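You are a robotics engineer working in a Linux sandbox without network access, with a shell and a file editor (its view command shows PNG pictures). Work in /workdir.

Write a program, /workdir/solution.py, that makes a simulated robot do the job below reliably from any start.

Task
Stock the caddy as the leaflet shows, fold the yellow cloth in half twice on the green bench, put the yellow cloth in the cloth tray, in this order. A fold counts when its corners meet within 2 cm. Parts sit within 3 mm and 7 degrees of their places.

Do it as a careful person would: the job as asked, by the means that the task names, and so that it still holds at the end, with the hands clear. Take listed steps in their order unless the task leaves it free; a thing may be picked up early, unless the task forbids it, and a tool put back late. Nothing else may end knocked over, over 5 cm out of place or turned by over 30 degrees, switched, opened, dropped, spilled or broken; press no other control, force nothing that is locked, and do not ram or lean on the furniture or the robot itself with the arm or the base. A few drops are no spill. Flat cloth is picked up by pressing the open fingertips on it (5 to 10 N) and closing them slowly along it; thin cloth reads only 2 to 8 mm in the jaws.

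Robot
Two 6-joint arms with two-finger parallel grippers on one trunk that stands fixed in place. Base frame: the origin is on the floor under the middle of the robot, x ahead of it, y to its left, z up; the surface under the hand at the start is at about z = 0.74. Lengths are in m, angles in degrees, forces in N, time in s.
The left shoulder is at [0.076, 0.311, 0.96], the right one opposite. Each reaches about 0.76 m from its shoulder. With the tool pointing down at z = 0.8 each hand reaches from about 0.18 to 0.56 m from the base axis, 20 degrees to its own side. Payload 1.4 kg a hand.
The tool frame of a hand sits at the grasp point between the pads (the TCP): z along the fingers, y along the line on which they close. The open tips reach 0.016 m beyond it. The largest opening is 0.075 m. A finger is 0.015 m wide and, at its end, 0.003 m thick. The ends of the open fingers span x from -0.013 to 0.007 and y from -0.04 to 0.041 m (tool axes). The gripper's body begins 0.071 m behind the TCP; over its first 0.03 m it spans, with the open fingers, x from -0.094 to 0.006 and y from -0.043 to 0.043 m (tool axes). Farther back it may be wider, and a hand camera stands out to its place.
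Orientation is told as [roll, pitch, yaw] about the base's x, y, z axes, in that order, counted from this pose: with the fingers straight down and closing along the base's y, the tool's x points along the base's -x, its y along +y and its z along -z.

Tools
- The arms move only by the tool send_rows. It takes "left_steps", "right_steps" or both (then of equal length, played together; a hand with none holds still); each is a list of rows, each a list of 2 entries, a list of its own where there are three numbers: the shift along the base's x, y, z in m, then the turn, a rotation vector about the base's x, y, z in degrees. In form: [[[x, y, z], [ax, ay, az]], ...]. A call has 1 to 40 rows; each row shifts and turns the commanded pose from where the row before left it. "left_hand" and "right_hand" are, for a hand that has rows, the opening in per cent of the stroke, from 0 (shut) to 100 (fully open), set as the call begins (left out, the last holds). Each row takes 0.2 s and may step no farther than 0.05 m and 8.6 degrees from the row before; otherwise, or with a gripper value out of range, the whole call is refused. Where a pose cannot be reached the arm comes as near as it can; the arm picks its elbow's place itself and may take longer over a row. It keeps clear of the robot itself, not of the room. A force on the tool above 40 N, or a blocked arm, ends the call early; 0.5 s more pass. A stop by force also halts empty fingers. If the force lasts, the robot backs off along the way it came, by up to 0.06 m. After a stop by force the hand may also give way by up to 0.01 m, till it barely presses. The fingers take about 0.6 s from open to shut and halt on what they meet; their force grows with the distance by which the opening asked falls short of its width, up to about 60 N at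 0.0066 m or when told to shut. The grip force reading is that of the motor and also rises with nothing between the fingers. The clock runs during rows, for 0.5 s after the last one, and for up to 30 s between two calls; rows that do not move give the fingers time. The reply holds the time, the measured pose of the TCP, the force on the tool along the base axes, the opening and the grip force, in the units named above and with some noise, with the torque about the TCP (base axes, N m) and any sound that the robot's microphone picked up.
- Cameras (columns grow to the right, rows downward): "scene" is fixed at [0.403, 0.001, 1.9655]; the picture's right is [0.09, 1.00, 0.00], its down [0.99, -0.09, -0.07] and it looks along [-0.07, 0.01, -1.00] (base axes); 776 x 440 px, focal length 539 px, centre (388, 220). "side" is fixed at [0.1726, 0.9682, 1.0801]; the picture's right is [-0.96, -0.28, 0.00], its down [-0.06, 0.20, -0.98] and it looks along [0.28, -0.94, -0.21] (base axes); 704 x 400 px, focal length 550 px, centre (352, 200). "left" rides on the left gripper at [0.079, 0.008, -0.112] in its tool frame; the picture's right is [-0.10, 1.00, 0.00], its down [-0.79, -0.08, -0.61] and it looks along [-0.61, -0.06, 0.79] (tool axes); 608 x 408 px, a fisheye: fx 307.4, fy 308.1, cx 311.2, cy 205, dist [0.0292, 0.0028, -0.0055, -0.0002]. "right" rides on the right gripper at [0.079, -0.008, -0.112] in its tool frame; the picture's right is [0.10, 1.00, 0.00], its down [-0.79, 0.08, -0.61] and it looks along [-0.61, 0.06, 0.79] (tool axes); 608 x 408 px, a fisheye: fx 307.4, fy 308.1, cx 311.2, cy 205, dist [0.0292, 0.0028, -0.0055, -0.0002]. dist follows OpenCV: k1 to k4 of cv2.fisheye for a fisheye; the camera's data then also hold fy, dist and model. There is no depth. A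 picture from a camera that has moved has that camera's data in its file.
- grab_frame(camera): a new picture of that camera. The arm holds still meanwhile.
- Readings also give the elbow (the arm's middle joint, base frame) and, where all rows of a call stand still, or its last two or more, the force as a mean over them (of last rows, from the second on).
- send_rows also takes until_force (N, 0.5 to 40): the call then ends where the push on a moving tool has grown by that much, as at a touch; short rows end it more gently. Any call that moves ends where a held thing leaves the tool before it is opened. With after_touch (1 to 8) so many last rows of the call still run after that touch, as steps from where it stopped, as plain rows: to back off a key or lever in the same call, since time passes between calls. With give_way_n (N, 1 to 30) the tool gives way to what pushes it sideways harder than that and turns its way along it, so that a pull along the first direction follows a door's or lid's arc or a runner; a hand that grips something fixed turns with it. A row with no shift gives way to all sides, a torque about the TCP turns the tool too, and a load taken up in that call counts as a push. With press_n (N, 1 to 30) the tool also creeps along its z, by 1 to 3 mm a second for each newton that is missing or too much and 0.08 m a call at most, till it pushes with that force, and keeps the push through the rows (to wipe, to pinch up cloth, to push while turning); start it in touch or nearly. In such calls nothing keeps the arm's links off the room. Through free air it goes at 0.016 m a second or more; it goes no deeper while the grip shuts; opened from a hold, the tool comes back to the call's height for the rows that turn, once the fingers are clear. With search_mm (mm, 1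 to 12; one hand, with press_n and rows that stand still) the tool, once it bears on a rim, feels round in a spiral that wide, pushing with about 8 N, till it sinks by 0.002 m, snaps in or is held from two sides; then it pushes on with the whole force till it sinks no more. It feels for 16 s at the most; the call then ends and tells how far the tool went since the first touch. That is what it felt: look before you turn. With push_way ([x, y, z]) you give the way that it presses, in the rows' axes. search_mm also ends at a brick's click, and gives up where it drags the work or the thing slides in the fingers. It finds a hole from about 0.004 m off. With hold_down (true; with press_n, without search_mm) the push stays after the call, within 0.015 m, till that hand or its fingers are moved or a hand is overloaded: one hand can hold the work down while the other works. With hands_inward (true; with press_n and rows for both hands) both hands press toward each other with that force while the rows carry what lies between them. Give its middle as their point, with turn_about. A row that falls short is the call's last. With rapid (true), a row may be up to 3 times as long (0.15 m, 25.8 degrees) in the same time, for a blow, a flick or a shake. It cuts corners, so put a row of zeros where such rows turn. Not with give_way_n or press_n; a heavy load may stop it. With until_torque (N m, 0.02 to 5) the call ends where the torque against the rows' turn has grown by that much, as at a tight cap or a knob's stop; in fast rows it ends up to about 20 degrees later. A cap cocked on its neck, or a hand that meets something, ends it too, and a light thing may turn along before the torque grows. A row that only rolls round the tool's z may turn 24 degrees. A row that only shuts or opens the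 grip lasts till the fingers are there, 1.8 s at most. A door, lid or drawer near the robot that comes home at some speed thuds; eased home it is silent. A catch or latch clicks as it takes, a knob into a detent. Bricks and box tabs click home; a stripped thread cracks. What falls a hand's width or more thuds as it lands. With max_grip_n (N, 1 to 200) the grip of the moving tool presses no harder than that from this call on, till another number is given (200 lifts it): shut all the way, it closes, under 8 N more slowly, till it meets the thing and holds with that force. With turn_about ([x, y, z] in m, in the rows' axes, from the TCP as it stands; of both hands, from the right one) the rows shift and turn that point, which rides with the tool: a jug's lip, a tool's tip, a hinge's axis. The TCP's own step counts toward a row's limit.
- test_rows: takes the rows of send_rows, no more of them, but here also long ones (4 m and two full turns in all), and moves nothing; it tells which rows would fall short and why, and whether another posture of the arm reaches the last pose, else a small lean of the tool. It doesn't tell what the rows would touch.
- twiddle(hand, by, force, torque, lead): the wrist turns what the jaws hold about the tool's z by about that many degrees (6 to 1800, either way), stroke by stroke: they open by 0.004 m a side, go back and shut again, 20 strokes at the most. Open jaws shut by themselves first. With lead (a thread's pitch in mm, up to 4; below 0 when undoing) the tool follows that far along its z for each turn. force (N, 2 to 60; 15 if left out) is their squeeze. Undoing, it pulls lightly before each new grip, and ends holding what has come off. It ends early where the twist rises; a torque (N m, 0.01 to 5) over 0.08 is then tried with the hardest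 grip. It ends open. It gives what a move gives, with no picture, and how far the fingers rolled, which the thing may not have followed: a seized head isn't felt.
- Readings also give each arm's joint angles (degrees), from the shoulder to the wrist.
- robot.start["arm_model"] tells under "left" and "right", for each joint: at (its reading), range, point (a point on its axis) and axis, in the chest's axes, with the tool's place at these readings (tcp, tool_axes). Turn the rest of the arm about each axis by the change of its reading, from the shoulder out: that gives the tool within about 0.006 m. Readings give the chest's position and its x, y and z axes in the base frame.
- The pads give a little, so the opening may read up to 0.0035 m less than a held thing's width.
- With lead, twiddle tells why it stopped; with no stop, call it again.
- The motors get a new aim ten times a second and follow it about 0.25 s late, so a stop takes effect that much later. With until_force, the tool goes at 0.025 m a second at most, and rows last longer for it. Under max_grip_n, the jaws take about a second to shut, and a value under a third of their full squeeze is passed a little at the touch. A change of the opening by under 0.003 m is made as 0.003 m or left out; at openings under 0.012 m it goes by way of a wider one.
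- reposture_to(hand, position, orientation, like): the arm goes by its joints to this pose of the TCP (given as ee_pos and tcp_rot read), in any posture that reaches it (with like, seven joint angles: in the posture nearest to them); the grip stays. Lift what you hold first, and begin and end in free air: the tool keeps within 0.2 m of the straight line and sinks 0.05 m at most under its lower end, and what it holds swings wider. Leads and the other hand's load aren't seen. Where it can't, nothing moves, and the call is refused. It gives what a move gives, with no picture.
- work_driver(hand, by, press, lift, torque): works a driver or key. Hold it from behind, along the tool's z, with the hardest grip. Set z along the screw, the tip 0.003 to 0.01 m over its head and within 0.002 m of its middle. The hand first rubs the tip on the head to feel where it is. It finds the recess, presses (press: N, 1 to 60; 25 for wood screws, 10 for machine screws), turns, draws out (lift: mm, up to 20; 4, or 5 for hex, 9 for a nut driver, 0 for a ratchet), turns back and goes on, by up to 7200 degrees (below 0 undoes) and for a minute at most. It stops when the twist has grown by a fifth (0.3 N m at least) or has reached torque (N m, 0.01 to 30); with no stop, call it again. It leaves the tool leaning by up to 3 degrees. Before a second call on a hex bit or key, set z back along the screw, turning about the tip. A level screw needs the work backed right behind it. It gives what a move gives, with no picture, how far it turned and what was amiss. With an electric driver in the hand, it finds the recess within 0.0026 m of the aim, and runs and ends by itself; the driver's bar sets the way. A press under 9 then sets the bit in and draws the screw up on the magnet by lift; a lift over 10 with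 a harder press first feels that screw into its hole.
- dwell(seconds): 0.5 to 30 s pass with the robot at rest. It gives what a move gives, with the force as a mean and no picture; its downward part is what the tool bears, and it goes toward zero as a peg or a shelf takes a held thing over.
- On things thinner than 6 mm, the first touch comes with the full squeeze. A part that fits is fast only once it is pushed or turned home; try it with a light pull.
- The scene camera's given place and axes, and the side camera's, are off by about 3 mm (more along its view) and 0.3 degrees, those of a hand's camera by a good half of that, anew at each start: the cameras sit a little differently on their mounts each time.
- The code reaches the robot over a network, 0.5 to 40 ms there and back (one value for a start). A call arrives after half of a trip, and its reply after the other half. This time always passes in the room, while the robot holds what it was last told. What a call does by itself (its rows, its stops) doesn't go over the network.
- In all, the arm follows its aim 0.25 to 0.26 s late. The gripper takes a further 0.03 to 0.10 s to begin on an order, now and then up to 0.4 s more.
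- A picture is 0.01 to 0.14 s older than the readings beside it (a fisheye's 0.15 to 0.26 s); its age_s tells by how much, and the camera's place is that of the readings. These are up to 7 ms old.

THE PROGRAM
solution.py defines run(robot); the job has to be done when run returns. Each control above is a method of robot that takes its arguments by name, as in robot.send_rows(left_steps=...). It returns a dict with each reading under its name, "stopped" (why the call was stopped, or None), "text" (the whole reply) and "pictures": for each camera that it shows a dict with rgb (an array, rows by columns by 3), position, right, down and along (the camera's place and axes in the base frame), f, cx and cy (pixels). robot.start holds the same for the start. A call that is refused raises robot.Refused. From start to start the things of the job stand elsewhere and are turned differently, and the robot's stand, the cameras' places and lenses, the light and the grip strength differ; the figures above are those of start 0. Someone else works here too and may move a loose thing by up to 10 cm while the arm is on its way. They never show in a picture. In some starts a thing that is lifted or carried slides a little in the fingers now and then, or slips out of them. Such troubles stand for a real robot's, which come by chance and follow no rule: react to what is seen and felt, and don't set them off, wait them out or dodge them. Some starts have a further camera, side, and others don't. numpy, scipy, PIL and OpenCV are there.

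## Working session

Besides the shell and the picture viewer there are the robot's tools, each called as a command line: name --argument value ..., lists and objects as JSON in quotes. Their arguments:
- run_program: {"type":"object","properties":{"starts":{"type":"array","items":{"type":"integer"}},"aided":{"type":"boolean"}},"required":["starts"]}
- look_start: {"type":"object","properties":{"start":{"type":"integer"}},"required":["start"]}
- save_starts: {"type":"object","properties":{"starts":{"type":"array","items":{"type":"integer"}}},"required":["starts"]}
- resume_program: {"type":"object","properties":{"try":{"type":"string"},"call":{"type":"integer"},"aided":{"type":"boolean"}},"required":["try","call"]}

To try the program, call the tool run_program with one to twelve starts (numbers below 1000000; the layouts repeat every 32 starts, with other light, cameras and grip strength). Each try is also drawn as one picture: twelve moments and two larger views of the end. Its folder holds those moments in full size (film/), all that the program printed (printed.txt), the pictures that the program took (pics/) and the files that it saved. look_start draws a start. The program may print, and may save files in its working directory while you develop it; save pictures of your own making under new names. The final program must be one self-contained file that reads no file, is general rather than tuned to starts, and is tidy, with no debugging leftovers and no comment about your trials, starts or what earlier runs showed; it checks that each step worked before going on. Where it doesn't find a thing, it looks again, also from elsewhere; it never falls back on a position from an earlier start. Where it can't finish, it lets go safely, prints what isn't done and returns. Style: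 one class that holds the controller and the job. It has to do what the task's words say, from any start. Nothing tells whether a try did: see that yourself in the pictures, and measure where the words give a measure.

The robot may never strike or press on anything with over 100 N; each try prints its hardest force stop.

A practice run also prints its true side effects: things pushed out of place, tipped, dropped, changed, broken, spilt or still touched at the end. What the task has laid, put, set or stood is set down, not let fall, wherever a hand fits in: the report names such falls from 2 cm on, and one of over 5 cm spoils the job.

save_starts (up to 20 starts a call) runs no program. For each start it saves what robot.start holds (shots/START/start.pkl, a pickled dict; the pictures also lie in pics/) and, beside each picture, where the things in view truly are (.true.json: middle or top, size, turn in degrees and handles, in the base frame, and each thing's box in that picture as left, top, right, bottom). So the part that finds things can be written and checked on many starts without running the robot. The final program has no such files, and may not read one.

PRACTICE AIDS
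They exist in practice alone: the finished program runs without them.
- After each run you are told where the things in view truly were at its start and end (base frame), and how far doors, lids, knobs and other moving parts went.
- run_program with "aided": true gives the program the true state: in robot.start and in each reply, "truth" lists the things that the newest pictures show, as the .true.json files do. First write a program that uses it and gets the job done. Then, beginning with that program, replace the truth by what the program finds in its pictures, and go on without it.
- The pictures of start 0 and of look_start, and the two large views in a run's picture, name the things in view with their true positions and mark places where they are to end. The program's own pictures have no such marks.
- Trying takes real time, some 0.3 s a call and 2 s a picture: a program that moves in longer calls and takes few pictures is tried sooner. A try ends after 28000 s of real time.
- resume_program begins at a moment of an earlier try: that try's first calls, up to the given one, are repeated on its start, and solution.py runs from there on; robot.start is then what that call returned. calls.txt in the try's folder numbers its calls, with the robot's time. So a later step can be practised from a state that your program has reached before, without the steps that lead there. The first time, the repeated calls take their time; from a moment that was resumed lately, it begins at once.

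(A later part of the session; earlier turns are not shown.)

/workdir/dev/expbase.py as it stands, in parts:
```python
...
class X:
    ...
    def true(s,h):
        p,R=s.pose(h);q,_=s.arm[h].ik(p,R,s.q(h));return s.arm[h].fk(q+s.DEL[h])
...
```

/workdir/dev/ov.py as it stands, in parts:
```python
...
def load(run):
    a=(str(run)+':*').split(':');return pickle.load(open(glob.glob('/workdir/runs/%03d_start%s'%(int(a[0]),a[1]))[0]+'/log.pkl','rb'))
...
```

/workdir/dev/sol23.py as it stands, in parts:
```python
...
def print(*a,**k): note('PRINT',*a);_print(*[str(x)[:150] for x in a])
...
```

View /workdir/start0/pics/000_scene.png

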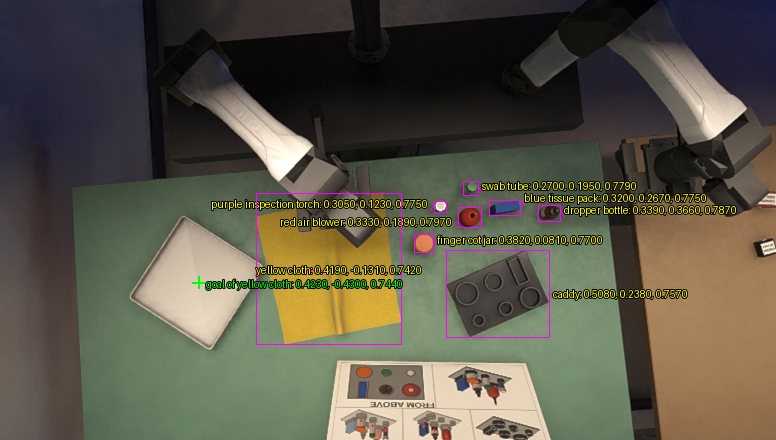

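```bash
cd /workdir; for d in runs/017*; do echo == $d; grep -E "CLOTH (pinched|lifted|laid|FOLD|TRAY)|PINCH|PLAN|SLIDE|PRINT" $d/log.txt | sed 's/, /,/g; s/ open .*//; s/  */ /g; s/CLOTH //' | cut -c1-130; done | head -170
```

```text
== runs/017_start0
PRINT {'at': 'free','r': 0.04,'close': 0}
[20 44] PLAN 3.993780744249073 [500.9 -80.4 748. ] -1
[31 63] PINCH left [156.5 151.5] [13.9 13.1] soft 6.0 firm 2.2 [-1.1 0.4 12. ]
[32 63] PINCH right [152.3 139.4] [ 6. 19.2] soft 12.0 firm 3.1 [-1.4 -0.8 11.9]
[33 63] pinched [[274,4,741],[309,-293,741],[568,-264,741],[533,30,741]] top 0.761
[44 78] PINCH left [154.3 149.6] [21.7 20.6] soft 2.9 firm 2.9 [-0.4 -0.3 12.2]
[45 78] PINCH right [146.6 146.5] [31.1 15.4] soft 7.7 firm 2.4 [-0.5 0.7 10. ]
[46 78] pinched [[281,7,741],[311,-291,741],[550,-272,741],[528,26,741]] top 0.765
[57 94] PINCH left [154.5 144.8] [20.2 22. ] soft 6.0 firm 2.4 [ 0.4 0.8 13.6]
[58 94] PINCH right [142.4 136.8] [31.6 18.4] soft 2.6 firm 2.6 [-0.4 -1. 10.7]
[59 94] pinched [[286,6,741],[315,-292,741],[535,-279,741],[532,20,741]] top 0.767
[64 100] lifted [[396,13,784],[419,-284,789],[432,-291,793],[403,1,772]] top 0.926
[70 109] laid [[374,59,742],[400,-239,741],[426,-248,741],[368,45,741]] top 0.767
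PRINT way -1
PRINT survey [6,14] [-26,10]
[75 122] SLIDE 4.296744417636337 right [458.5 -82.8 756. ] [412.6 -57.6 756. ]
PRINT survey [-4,14] [-23,-5]
[83 144] SLIDE 3.438887217736995 right [419.6 -81.9 756. ] [397.9 -57.2 756. ]
PRINT survey [-11,9] [-16,-18]
[91 162] PLAN 5.688460003322513 [482.8 -99.8 748. ] -1
== runs/017_start1
PRINT {'at': 'free','r': 0.04,'close': 90}
[19 38] SLIDE 3.6303814502025538 left [378. 46.7 756. ] [318.1 4.3 756. ]
[27 62] PLAN 4.298208296218679 [514.9 -13.2 748. ] -1
== runs/017_start11
PRINT {'at': 'open2','r': 0.02,'close': 0,'tilt': 40}
[20 43] PLAN 2.849318738587904 [487.6 -50.6 748. ] -1
[31 64] PINCH left [151.8 147.3] [15.7 12.2] soft 7.6 firm 2.3 [ 1.9 0. 11.3]
[32 64] PINCH right [153.8 146. ] [16. 12.2] soft 10.3 firm 2.7 [-1.2 0.3 12.8]
[33 64] pinched [[259,96,741],[213,-200,741],[472,-234,741],[515,56,741]] top 0.764
[38 70] lifted [[382,74,775],[333,-216,775],[345,-214,775],[385,71,774]] top 0.923
[44 80] laid [[378,114,743],[339,-182,742],[345,-179,741],[385,114,741]] top 0.761
PRINT way -1
PRINT survey [-6,0] [-6,-3]
[49 95] SLIDE 3.690093716094159 right [430.3 -36.4 756. ] [415.5 -22.3 756. ]
PRINT survey [-2,4] [-4,4]
[57 117] PLAN 4.473116510972046 [448.4 -43.6 748. ] -1
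[69 140] PINCH left [137.5 141.9] [17.4 16.5] soft 9.9 firm 2.7 [-0.4 -0.1 8.7]
[70 140] PINCH right [152.8 132.3] [17.3 23.5] soft 3.8 firm 3.8 [-0.8 -0.9 10.8]
[71 140] pinched [[523,70,743],[272,-9,743],[274,-11,741],[526,66,741]] top 0.762
[76 146] lifted [[406,49,790],[393,30,789],[389,-52,741],[432,-15,741]] top 0.936
[82 156] laid [[323,0,741],[313,-33,741],[296,-119,741],[315,-94,741]] top 0.77
PRINT way -1
[87 169] FOLD2 [[323,2,741],[309,-33,741],[289,-117,741],[311,-92,741]] top 0.771
PRINT FOLD2 [[15,62],[1,27],[-19,-57],[3,-32]] 124
[89 170] PLAN3 1.898138626053087 [ 375.5 -356. 751.9] heading 180 tilt 20
[98 186] PINCH3 3.4 3.4
[100 186] pinched [[323,2,741],[312,-54,741],[302,-125,746],[317,-97,740]] top 0.771
[103 191] lifted [[332,-2,741],[372,-48,922],[358,-91,937],[318,-85,741]] top 0.952
[109 201] laid [[643,-214,746],[407,-298,747],[349,-353,753],[529,-237,773]] top 0.79
[113 207] TRAY [[644,-214,745],[414,-288,745],[347,-352,754],[529,-237,773]] top 0.789
PRINT TRAY [[160,59],[-70,-15],[-136,-79],[46,36]] 328
== runs/017_start12
PRINT {'at': 'open2','r': 0.028,'close': 90,'tilt': 40}
[19 38] SLIDE 3.427287762860829 right [427.3 -32.2 756. ] [385.6 -46.5 756. ]
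[27 60] PLAN 3.5537175937939756 [532.3 -30.8 748. ] -1
[39 84] PINCH left [154. 148.8] [13.4 13.1] soft 2.3 firm 2.3 [-2.7 -0.2 10.7]
[40 84] PINCH right [164.2 166.9] [ 7.7 21.7] soft 9.9 firm 2.3 [ 1.2 0.6 16.2]
[41 84] pinched [[381,106,741],[383,-193,741],[639,-194,741],[641,104,741]] top 0.762
[52 100] PINCH left [149.4 144.7] [15.4 21. ] soft 2.6 firm 2.6 [-1.6 0.9 9.9]
[53 100] PINCH right [168.7 165.1] [12.8 22.3] soft 11.9 firm 3.2 [ 0. 0.7 16.5]
[54 100] pinched [[389,107,741],[389,-192,741],[645,-191,741],[640,108,741]] top 0.758
[59 105] lifted [[503,112,778],[508,-177,756],[519,-177,757],[506,110,777]] top 0.923
[65 115] laid [[419,127,743],[395,-171,741],[405,-174,741],[420,125,741]] top 0.762
PRINT way -1
PRINT survey [-1,2] [-9,3]
[70 128] SLIDE 4.442718032394196 right [470.1 -24.4 756.8] [472.9 -27.5 756.8]
PRINT survey [1,-3] [-2,9]
[78 152] SLIDE 4.368619629129169 right [458.1 -34.7 756.8] [459.1 -15.4 756.8]
PRINT survey [1,-2] [-2,10]
[86 173] SLIDE 4.400487193558907 right [457.6 -28.5 756.8] [458.3 -9.1 756.8]
PRINT survey [1,-2] [-1,9]
[94 193] SLIDE 4.47388357145117 right [456.4 -24.1 756.8] [457. -4.5 756.8]
== runs/017_start14
PRINT {'at': 'free','r': 0.05,'close': 0,'tilt': 40}
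[20 45] PLAN 4.058205353424444 [491.4 -53.3 748. ] -1
[32 67] PINCH left [153.4 150.4] [14.4 13.5] soft 2.5 firm 2.5 [-2.7 2.9 9.6]
[33 67] PINCH right [157.1 144.2] [ 9.5 18.3] soft 2.8 firm 2.8 [-2.5 -0.4 11.4]
[34 67] pinched [[273,56,741],[276,-243,741],[536,-243,741],[533,55,741]] top 0.761
[39 72] lifted [[397,42,771],[371,-250,791],[389,-236,761],[401,54,770]] top 0.922
[45 82] laid [[362,92,743],[366,-205,741],[345,-188,741],[370,107,741]] top 0.761
PRINT way -1
PRINT survey [-8,-15] [22,-18]
[49 94] SLIDE 4.252353948064896 right [431.5 -51. 756. ] [445.5 -24.8 756. ]
PRINT survey [16,-10] [18,22]
[57 116] PLAN 5.155192145091824 [460.6 -60.7 748. ] -1
== runs/017_start20
PRINT {'at': 'free','r': 0.05,'close': 90,'tilt': 32}
[19 41] PLAN 3.167146873350852 [502.4 -35.4 748. ] -1
[31 64] PINCH left [148.4 154.8] [ 1.4 29.1] soft 2.3 firm 2.3 [-2.1 1.1 11.9]
[32 64] PINCH right [154. 144.9] [14. 12.9] soft 2.6 firm 2.0 [-2.3 -0.5 8.7]
[33 64] pinched [[347,93,741],[343,-206,741],[603,-206,741],[608,92,741]] top 0.76
[44 79] PINCH left [148.8 143.5] [16.3 20.9] soft 12.9 firm 8.3 [-3.3 1. 11.8]
[45 79] PINCH right [152.3 144.2] [33.2 15.4] soft 8.3 firm 2.3 [ 0.2 -0.5 9.4]
[46 79] pinched [[354,98,741],[337,-201,741],[579,-218,741],[603,79,741]] top 0.76
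[57 94] PINCH left [151.9 143.5] [18.2 22.8] soft 3.6 firm 3.6 [-3.7 1.7 9.9]
[58 94] PINCH right [151.1 140.5] [30.6 21. ] soft 12.2 firm 2.6 [-1.2 0.1 8.3]
[59 94] pinched [[362,101,741],[336,-197,741],[568,-217,741],[608,73,741]] top 0.761
[64 99] lifted [[450,86,781],[444,-211,787],[460,-218,793],[481,77,767]] top 0.926
[70 109] laid [[371,113,743],[383,-186,741],[409,-191,741],[378,107,741]] top 0.772
PRINT way -1
PRINT survey [-8,5] [-26,5]
[74 121] SLIDE 3.448144628340762 right [451.3 -32.5 756. ] [457.8 -58.5 756. ]
PRINT survey [-5,9] [-17,21]
[82 143] SLIDE 3.373754656444704 right [463.8 -33.5 756.8] [445.4 -36.3 756.8]
PRINT survey [0,9] [-2,27]
[90 163] SLIDE 3.3220365057718966 right [450.1 -28.4 756. ] [452.6 -49.8 756. ]
PRINT survey [2,10] [-1,27]
[98 183] SLIDE 3.294614341257139 right [449.7 -32.1 756. ] [451.9 -53.5 756. ]
== runs/017_start29
PRINT {'at': 'fold1','r': 0.02,'close': 0,'tilt': 30}
[19 39] PLAN 3.406686797156853 [477.8 -56.5 748. ] -1
[31 61] PINCH left [157.3 144.3] [16.7 10.6] soft 2.8 firm 2.8 [-0.6 0. 10.2]
[32 61] PINCH right [160.5 153.1] [18.1 11.8] soft 9.6 firm 2.4 [-3.3 -0.6 13.3]
[33 61] pinched [[270,65,741],[316,-231,741],[573,-191,741],[528,104,741]] top 0.764
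[38 67] lifted [[395,84,772],[440,-208,766],[449,-204,767],[400,82,773]] top 0.92
[44 76] laid [[334,78,741],[372,-219,742],[379,-217,741],[343,80,741]] top 0.764
PRINT way -1
PRINT survey [-9,-3] [-7,-3]
[49 90] SLIDE 3.075453847124777 right [424.2 -62.1 756. ] [398.2 -36.7 756. ]
PRINT survey [-7,-5] [-5,-4]
[57 112] SLIDE 2.971715161962715 right [396.9 -62.1 756. ] [391.6 -38.9 756. ]
PRINT survey [-7,-5] [-5,-4]
[65 130] SLIDE 2.9802008601120784 right [390.9 -69.8 756. ] [389.3 -44.2 756. ]
PRINT survey [-3,-8] [-2,-6]
[73 149] SLIDE 2.8042237076567265 right [387.1 -49.9 756. ] [385.6 -47.4 756. ]
== runs/017_start30
PRINT {'at': 'closed','r': 0.06,'close': 0,'tilt': 38}
[20 42] PLAN 3.652465128516817 [488.8 -69.5 748. ] -1
[32 64] PINCH left [154.5 143.4] [15.7 11.3] soft 3.0 firm 2.2 [-1.5 1.6 9.9]
[33 64] PINCH right [152.8 139.5] [ 7.5 20. ] soft 2.6 firm 1.9 [-2.2 -0.3 9.5]
[34 64] pinched [[274,47,741],[332,-246,741],[587,-199,741],[529,93,741]] top 0.762
[39 70] lifted [[398,57,776],[432,-234,788],[444,-216,759],[399,62,775]] top 0.922
[45 79] laid [[342,50,741],[408,-241,741],[392,-229,741],[360,68,741]] top 0.765
PRINT way -1
PRINT survey [-18,-18] [16,-12]
[50 93] SLIDE 3.783864286754406 right [447.3 -78.2 756. ] [401.3 -33. 756. ]
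PRINT survey [6,-24] [18,7]
[58 114] SLIDE 3.5051773389999688 right [408.8 -52.2 756. ] [407.5 -30.1 756. ]
PRINT survey [15,-20] [14,13]
[66 133] PLAN 3.490043116605129 [435. -81.7 748. ] -1
== runs/017_start4
PRINT {'at': 'closed','r': 0.04,'close': 0}
[19 37] SLIDE 3.1790964050760957 right [332.4 -32. 756. ] [290.4 -27.9 756. ]
[27 57] PLAN 10.154394567504964 [500.6 -31.7 748. ] -1
== runs/017_start5
PRINT {'at': 'closed','r': 0.04,'close': 90}
[20 43] SLIDE 5.508672553260091 right [ 467.1 -157.7 756. ] [ 387.1 -137.7 756. ]
[28 62] PLAN 5.949842541005112 [ 533.4 -125.9 748. ] -1
[39 83] PINCH left [149.6 143.5] [ 9. 11.4] soft 21.6 firm 20.8 [-1.3 1.7 8.9]
[40 83] PINCH right [165.6 152.3] [11.1 23.2] soft 12.1 firm 3.9 [-1. -0.9 14.4]
[41 83] pinched [[375,10,741],[375,-289,741],[628,-299,741],[645,-1,741]] top 0.757
== runs/017_start8
PRINT {'at': 'fold2','r': 0.02,'close': 0}
[20 42] PLAN 3.6080781828906736 [481.1 -94.8 748. ] -1
[32 64] PINCH left [154.8 156.2] [14.9 12.7] soft 2.7 firm 2.2 [-0.8 1.8 12.9]
[33 64] PINCH right [154.3 141.5] [17.4 9.5] soft 2.9 firm 2.2 [-1.5 -0.5 9.7]
[34 64] pinched [[260,15,741],[264,-284,741],[523,-282,741],[522,16,741]] top 0.761
[45 79] PINCH left [156. 150.2] [21.2 24. ] soft 14.8 firm 2.2 [-1.3 -1. 11.7]
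[46 79] PINCH right [156.8 137.3] [24.7 18.8] soft 4.0 firm 2.3 [-1.1 0.6 10.7]
[47 79] pinched [[268,16,741],[271,-283,741],[516,-282,741],[515,17,741]] top 0.76
[52 84] lifted [[378,6,779],[375,-286,791],[393,-288,782],[381,8,773]] top 0.923
[58 94] laid [[359,48,743],[369,-251,743],[373,-250,741],[359,49,741]] top 0.765
PRINT way -1
PRINT survey [0,-1] [-3,-1]
[62 106] SLIDE 3.3140054815833544 right [436.6 -99.8 756. ] [410.6 -54. 756. ]
PRINT survey [1,0] [-1,-1]
[70 126] SLIDE 3.0072751352013842 right [403.4 -82.9 756. ] [381.7 -59.3 756. ]
PRINT survey [1,-1] [0,-2]
```

```bash
cd /workdir/dev; cat geo.py ov.py t1.py lay.py; python - <<'E'
import json,glob,numpy as np
for i in range(32):
    t=json.load(open(glob.glob(f'/workdir/shots/{i}/pics/*scene.true.json')[0]))
    t=t if isinstance(t,list) else t.get('things',t)
    d={x['name']:x for x in t}
    c=d.get('yellow cloth');tr=[x for x in t if x['name']=='cloth tray']
    if i==0: print(c);print(tr)
E
```

```text
import numpy as np,cv2,json,pickle
def load(i): return pickle.load(open(f'/workdir/shots/{i}/start.pkl','rb'))
def truth(i,cam='scene'):
    out={}
    for c in ['left','right','side','scene']:
        try: t=json.load(open(f'/workdir/shots/{i}/pics/000_{c}.true.json'))
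        except Exception: continue
        for th in t['things']:
            if th['name']=='cloth tray' and 'top' not in th: continue
            out[th['name']]=th
    return out
def proj(p,P):
    P=np.asarray(P,float); d=P-p['position']
    x=d@p['right'];y=d@p['down'];z=d@p['along']
    if p.get('model')=='fisheye':
        r=np.hypot(x,y); th=np.arctan2(r,z); k=p['dist']; t2=th*th
        td=th*(1+t2*(k[0]+t2*(k[1]+t2*(k[2]+t2*k[3]))))
        s=td/np.maximum(r,1e-12)
        return np.stack([p['f']*x*s+p['cx'],p['fy']*y*s+p['cy']],-1)
    return np.stack([p['f']*x/z+p['cx'],p['f']*y/z+p['cy']],-1)
def ortho(p,c,yaw,w,h,res,z):
    a=np.radians(yaw); u=np.array([np.cos(a),np.sin(a)]); v=np.array([np.sin(a),-np.cos(a)])
    U,V=np.meshgrid((np.arange(int(w/res))+.5)*res-w/2,(np.arange(int(h/res))+.5)*res-h/2)
    P=np.stack([c[0]+U*u[0]+V*v[0],c[1]+U*u[1]+V*v[1],np.full_like(U,z)],-1)
    q=proj(p,P).astype(np.float32)
    return cv2.remap(p['rgb'],q[...,0],q[...,1],cv2.INTER_CUBIC)
def grid(ims,n):
    h=max(i.shape[0] for i in ims); w=max(i.shape[1] for i in ims)
    r=(len(ims)+n-1)//n
    G=np.zeros((r*h,n*w,3),np.uint8)
    for k,i in enumerate(ims): G[(k//n)*h:(k//n)*h+i.shape[0],(k%n)*w:(k%n)*w+i.shape[1]]=i
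    return G
def save(im,name):
    cv2.imwrite('/workdir/v/'+name+'.png',im[...,::-1] if im.ndim==3 else im)
from main import *;import geo,sys,glob,pickle
def load(run):
    a=(str(run)+':*').split(':');return pickle.load(open(glob.glob('/workdir/runs/%03d_start%s'%(int(a[0]),a[1]))[0]+'/log.pkl','rb'))
def looks(log):
    out=[];n=0
    for k,kw,r in log:
        if k not in('state','start'): n+=1
        if k=='grab_frame': pic=r['pictures'][kw['camera']];tr=r.get('truth');m=n
        if k=='state': out.append((m,pic,kw,tr))
    return out
def draw(pic,st,k=1,dots=True,crop=None):
    v=view_of(pic,np.array([-.2,-.18,4.6],np.float32));v.pose=st['eye'];c=st['camera']
    if c in HANDS:
        own=hand_hulls(st['gap'][c]);mask_out(v,[apply(st['frames'][c],h) for h in own[:1]+own[3:]]+([] if st['leaflet'] is None else [st['leaflet']]))
    im=cv2.resize((255*(pic['rgb']/255.)**.8).astype(np.uint8),None,fx=k,fy=k,interpolation=cv2.INTER_CUBIC)
    if dots:
        m=cv2.resize(v.clear,None,fx=k,fy=k,interpolation=cv2.INTER_NEAREST);im[cv2.morphologyEx(m,cv2.MORPH_GRADIENT,np.ones((2,2)))>0]=(255,0,255)
        B={n:(KINDS[n],f) for n,f in st['frames'].items() if n in KINDS}
        for n,(kd,f) in B.items():
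            for u in visible_edges(v,kd,f,[b for m,b in B.items() if m!=n])[1]: cv2.circle(im,tuple(np.round((u+.5)*k-.5).astype(int)),0 if k<2 else 1,(0,255,255) if n in st['seen'] else (255,80,80),-1)
    if crop: im=im[int(crop[1]*k):int(crop[3]*k),int(crop[0]*k):int(crop[2]*k)]
    return im
if __name__=='__main__':
    L={m:(p,st) for m,p,st,tr in looks(load(sys.argv[1]))};ims=[];o=eval('dict(%s)'%(sys.argv[3] if len(sys.argv)>3 else ''));cols=o.pop('cols',2)
    for m in eval(sys.argv[2]):
        if m not in L: continue
        im=np.ascontiguousarray(draw(*L[m],**o));cv2.putText(im,str(m),(3,14),0,.5,(255,255,255),1);ims.append(im)
    g=geo.grid(ims,cols)
    if g.shape[1]>1300: g=cv2.resize(g,None,fx=1300/g.shape[1],fy=1300/g.shape[1],interpolation=cv2.INTER_AREA)
    geo.save(g,'a')
from main import *;import geo,time,sys,main
np.set_printoptions(precision=0,suppress=True,linewidth=200)
class R: pass
class J(Job):
    def say(s,*a): s.out+=' '+' '.join(map(str,a))
    def cl(s,*a): pass
    def pinch(s,*a): raise StopIteration
    def survey_cloth(s,*a): s.place_cloth(s.C,0,0);return s.C
    def peer(s,*a): pass
    def park(s,*a): pass
    def sight_cloth(s,*a): pass
def one(i):
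    r=R();r.start=geo.load(i);j=J(r);T=geo.truth(i);j.out=str(i);j.overview=None
    for n,t in(('caddy','caddy'),('tray','cloth tray')):
        o=T[t];m=o.get('centre',o.get('top'));j.enter(n,None,pose((m[0],m[1],TABLE),rot_z(o['yaw']*DEG)),np.eye(6)*1e-6)
    for n in ITEMS: j.enter(n,'caddy',j.socket(n),np.eye(6)*1e-6)
    v=view_of(r.start['pictures']['scene'],j.tone['scene']);j.leaflet=find_leaflet(v,j.bodies())
    b=T['green bench'];b=np.array(b.get('top',b.get('centre'))[:2])
    j.out+=' edge %d'%(1000*b[0]-395)
    main.room_map=lambda *a:(lambda p:(np.array([.395,.605])-abs(p[...,:2]-b)).min(-1))
    j.C=np.array(T['yellow cloth']['own_corners'])[[1,2,3,0]];j.C[:,2]=TABLE
    try:
        try: j.fold_once()
        except StopIteration as e: d=e.__traceback__.tb_next.tb_frame.f_locals['best'].drawn;e1=j.edge_frame(d,1,1)@pose((0,.148,0))
        j.C=apply(e1,[(-.145,-.148,0),(0,-.148,0),(0,.148,0),(-.145,.148,0)])
        try: j.fold_twice()
        except StopIteration as e: k=e.__traceback__.tb_next.tb_frame.f_locals['best'].hold.edge
        j.C=apply(e1,[(-.145,-.148,0),(0,-.148,0),(0,0,0),(-.145,0,0)] if k==2 else [(-.145,0,0),(0,0,0),(0,.148,0),(-.145,.148,0)])
        for P['high'] in (.07,.18):
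            try: j.stow_cloth()
            except StopIteration as e: pass
            except RuntimeError: j.say('NOSTOW')
    except RuntimeError as e: j.say(e)
    return j.out
import re
for i in range(32): print(re.sub(r'(\.\d)\d+|np.float64',r'\1',one(i)))
import geo,numpy as np,cv2
from main import *
print(geo.truth(0)['yellow cloth']); print(geo.truth(0)['cloth tray']); print(geo.truth(0).keys())
ims=[]
for i in range(32):
    t=geo.truth(i);S=300
    im=np.full((int(.95*S),int(1.35*S)//1,3),255,np.uint8)
    P=lambda p:(int((p[1]+.7)*S),int(p[0]*S))
    c=np.array(t['yellow cloth']['corners'])
    cv2.fillConvexPoly(im,cv2.convexHull(np.array([P(p) for p in c])),(240,210,60))
    for n,h in(('cloth tray',(.11,.11)),('caddy',(.098,.064))):
        o=t[n];m=o.get('centre',o.get('top'));R=rot_z(o['yaw']*DEG)[:2,:2]
        cv2.polylines(im,[np.array([P(m[:2]+R@(np.array(s)*h)) for s in((1,1),(1,-1),(-1,-1),(-1,1))])],True,(0,0,0))
    for n,o in t.items():
        if 'leaflet' in n or 'sheet' in n:
            m=o.get('centre',o.get('top'));cv2.circle(im,P(m),4,(0,0,255),-1)
    for h in HANDS:
        for r in(.485,.68): cv2.circle(im,P(SHOULDER[h]),int(r*S),(255,150,150) if r<.5 else (150,150,255))
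    cv2.putText(im,str(i),(3,14),0,.5,(0,0,0));cv2.rectangle(im,(0,0),im.shape[1::-1],(0,0,0));ims.append(im)
g=geo.grid(ims,6);geo.save(cv2.resize(g,None,fx=1300/g.shape[1],fy=1300/g.shape[1],interpolation=cv2.INTER_AREA),'a')
{'name': 'yellow cloth', 'centre': [0.419, -0.131, 0.742], 'corners': [[0.257, 0.002, 0.741], [0.287, -0.293, 0.741], [0.579, -0.248, 0.741], [0.553, 0.018, 0.741]], 'top_z': 0.765, 'own_corners': [[0.257, 0.002, 0.741], [0.287, -0.293, 0.741], [0.579, -0.248, 0.741], [0.553, 0.018, 0.741]], 'lies_open': 0.95, 'box': [256, 193, 401, 344]}
[{'name': 'cloth tray', 'top': [0.423, -0.43, 0.744], 'size': [0.208, 0.208], 'yaw': 53.0}]
```

```bash
cd /workdir; for s in 8 29 11 12 5; do echo == $s; grep -E "CLOTH survey|SLIDE|HERE|TEXT|FAIL|Error" runs/017_start$s/log.txt | sed 's/, /,/g; s/ open .*//; s/  */ /g; s/CLOTH //' | cut -c1-150; done; for s in 8 29 11; do grep -E "CLOTH (pinched|lifted|laid|FOLD|TRAY)|PINCH|PLAN" runs/017_start$s/log.txt | tail -14| sed 's/, /,/g; s/ open .*//; s/  */ /g; s/CLOTH //' | cut -c1-130; done
```

```text
== 8
[20 42] survey [[248,16,741],[247,-280,741],[542,-266,741],[544,1,741]] top 0.765
[20 42] HERE 3.6080781828906736 3.6080781828906736
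[62 106] survey [[357,46,743],[370,-251,743],[373,-250,741],[357,47,741]] top 0.751
[62 106] HERE inf inf
[62 106] SLIDE 3.3140054815833544 right [436.6 -99.8 756. ] [410.6 -54. 756. ]
[70 126] survey [[247,-60,743],[460,-228,743],[461,-227,741],[246,-60,741]] top 0.768
[70 126] HERE inf inf
[70 126] SLIDE 3.0072751352013842 right [403.4 -82.9 756. ] [381.7 -59.3 756. ]
[78 144] survey [[218,-74,743],[489,-188,743],[489,-186,741],[217,-73,741]] top 0.75
[78 144] HERE 3.52375366035167 3.52375366035167
 TEXT send_rows stopped in row 10 (right hand): the held thing left the tool; the commanded pose is now the measured one ['stopped in row 10 (right ha
 raise RuntimeError(trouble)
RuntimeError: stopped in row 10 (right hand): the held thing left the tool; the commanded pose is now the measured one
== 29
[19 39] survey [[256,60,741],[303,-232,741],[592,-171,741],[551,93,741]] top 0.765
[19 39] HERE 3.406686797156853 3.406686797156853
[49 90] survey [[334,78,741],[363,-216,742],[370,-213,741],[343,81,741]] top 0.754
[49 90] HERE inf inf
[49 90] SLIDE 3.075453847124777 right [424.2 -62.1 756. ] [398.2 -36.7 756. ]
[57 112] survey [[261,32,741],[403,-229,742],[408,-225,741],[268,37,741]] top 0.754
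[57 112] HERE inf inf
[57 112] SLIDE 2.971715161962715 right [396.9 -62.1 756. ] [391.6 -38.9 756. ]
[65 130] survey [[249,20,741],[407,-232,742],[412,-228,741],[256,25,741]] top 0.754
[65 130] HERE inf inf
[65 130] SLIDE 2.9802008601120784 right [390.9 -69.8 756. ] [389.3 -44.2 756. ]
[73 149] survey [[221,-47,741],[486,-186,742],[488,-180,741],[224,-39,741]] top 0.754
[73 149] HERE inf inf
[73 149] SLIDE 2.8042237076567265 right [387.1 -49.9 756. ] [385.6 -47.4 756. ]
 raise RuntimeError("there is no room to fold the cloth")
RuntimeError: there is no room to fold the cloth
== 11
[20 43] survey [[244,96,741],[198,-196,741],[492,-227,741],[535,37,741]] top 0.765
[20 43] HERE 2.849318738587904 3.0586708985324003
[49 95] survey [[378,114,743],[339,-182,742],[345,-179,741],[384,114,741]] top 0.753
[49 95] HERE inf inf
[49 95] SLIDE 3.690093716094159 right [430.3 -36.4 756. ] [415.5 -22.3 756. ]
[57 117] survey [[537,75,743],[254,-13,742],[258,-17,741],[539,71,741]] top 0.757
[57 117] HERE 4.473116510972046 4.473116510972046
== 12
[19 38] survey [[401,118,741],[361,-175,741],[655,-200,741],[692,64,741]] top 0.765
[19 38] HERE inf inf
[19 38] SLIDE 3.427287762860829 right [427.3 -32.2 756. ] [385.6 -46.5 756. ]
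[27 60] survey [[367,110,741],[352,-187,741],[645,-192,741],[662,83,741]] top 0.762
[27 60] HERE 3.5537175937939756 3.5537175937939756
[70 128] survey [[419,128,743],[389,-166,741],[398,-169,741],[420,126,741]] top 0.754
[70 128] HERE inf inf
[70 128] SLIDE 4.442718032394196 right [470.1 -24.4 756.8] [472.9 -27.5 756.8]
[78 152] survey [[575,80,743],[302,-34,741],[304,-43,741],[574,83,741]] top 0.763
[78 152] HERE inf inf
[78 152] SLIDE 4.368619629129169 right [458.1 -34.7 756.8] [459.1 -15.4 756.8]
[86 173] survey [[583,78,743],[301,-11,741],[303,-21,741],[582,80,741]] top 0.762
[86 173] HERE inf inf
[86 173] SLIDE 4.400487193558907 right [457.6 -28.5 756.8] [458.3 -9.1 756.8]
[94 193] survey [[589,75,743],[301,5,741],[302,-4,741],[588,77,741]] top 0.76
[94 193] HERE inf inf
[94 193] SLIDE 4.47388357145117 right [456.4 -24.1 756.8] [457. -4.5 756.8]
 raise RuntimeError("there is no room to fold the cloth")
RuntimeError: there is no room to fold the cloth
== 5
[20 43] survey [[416,-12,741],[416,-307,741],[711,-292,741],[712,-26,741]] top 0.765
[20 43] HERE inf inf
[20 43] SLIDE 5.508672553260091 right [ 467.1 -157.7 756. ] [ 387.1 -137.7 756. ]
[28 62] survey [[360,11,741],[351,-288,741],[644,-287,741],[654,-8,741]] top 0.76
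[28 62] HERE 5.949842541005112 5.949842541005112
 raise RuntimeError("the cloth has been moved")
RuntimeError: the cloth has been moved
[46 79] PINCH right [156.8 137.3] [24.7 18.8] soft 4.0 firm 2.3 [-1.1 0.6 10.7]
[47 79] pinched [[268,16,741],[271,-283,741],[516,-282,741],[515,17,741]] top 0.76
[52 84] lifted [[378,6,779],[375,-286,791],[393,-288,782],[381,8,773]] top 0.923
[58 94] laid [[359,48,743],[369,-251,743],[373,-250,741],[359,49,741]] top 0.765
[78 144] PLAN 3.52375366035167 [468.1 -83.1 748. ] -1
[90 168] PINCH left [154.1 150.8] [22.6 19.4] soft 9.4 firm 3.1 [ 0.9 -0.6 12.4]
[91 168] PINCH right [147.7 142.1] [18.5 16.6] soft 5.2 firm 3.4 [-1.5 -0.7 10.1]
[92 168] pinched [[249,-92,743],[481,-175,743],[481,-174,741],[235,-76,741]] top 0.762
[97 173] lifted [[333,-134,804],[365,-138,779],[357,-134,773],[347,-119,774]] top 0.925
[103 182] laid [[336,-111,744],[340,-101,741],[327,-95,742],[326,-85,744]] top 0.767
[108 201] FOLD2 [[335,-111,743],[339,-101,741],[326,-94,742],[325,-84,744]] top 0.765
[110 202] PLAN3 1.378478141067439 [ 462.8 -441.2 751.9] heading -0 tilt 0
[119 219] PINCH3 8.6 8.6
[121 219] pinched [[348,-115,746],[341,-102,741],[328,-96,742],[327,-86,744]] top 0.774
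[19 39] PLAN 3.406686797156853 [477.8 -56.5 748. ] -1
[31 61] PINCH left [157.3 144.3] [16.7 10.6] soft 2.8 firm 2.8 [-0.6 0. 10.2]
[32 61] PINCH right [160.5 153.1] [18.1 11.8] soft 9.6 firm 2.4 [-3.3 -0.6 13.3]
[33 61] pinched [[270,65,741],[316,-231,741],[573,-191,741],[528,104,741]] top 0.764
[38 67] lifted [[395,84,772],[440,-208,766],[449,-204,767],[400,82,773]] top 0.92
[44 76] laid [[334,78,741],[372,-219,742],[379,-217,741],[343,80,741]] top 0.764
[44 80] laid [[378,114,743],[339,-182,742],[345,-179,741],[385,114,741]] top 0.761
[57 117] PLAN 4.473116510972046 [448.4 -43.6 748. ] -1
[69 140] PINCH left [137.5 141.9] [17.4 16.5] soft 9.9 firm 2.7 [-0.4 -0.1 8.7]
[70 140] PINCH right [152.8 132.3] [17.3 23.5] soft 3.8 firm 3.8 [-0.8 -0.9 10.8]
[71 140] pinched [[523,70,743],[272,-9,743],[274,-11,741],[526,66,741]] top 0.762
[76 146] lifted [[406,49,790],[393,30,789],[389,-52,741],[432,-15,741]] top 0.936
[82 156] laid [[323,0,741],[313,-33,741],[296,-119,741],[315,-94,741]] top 0.77
[87 169] FOLD2 [[323,2,741],[309,-33,741],[289,-117,741],[311,-92,741]] top 0.771
[89 170] PLAN3 1.898138626053087 [ 375.5 -356. 751.9] heading 180 tilt 20
[98 186] PINCH3 3.4 3.4
[100 186] pinched [[323,2,741],[312,-54,741],[302,-125,746],[317,-97,740]] top 0.771
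[103 191] lifted [[332,-2,741],[372,-48,922],[358,-91,937],[318,-85,741]] top 0.952
[109 201] laid [[643,-214,746],[407,-298,747],[349,-353,753],[529,-237,773]] top 0.79
[113 207] TRAY [[644,-214,745],[414,-288,745],[347,-352,754],[529,-237,773]] top 0.789
```

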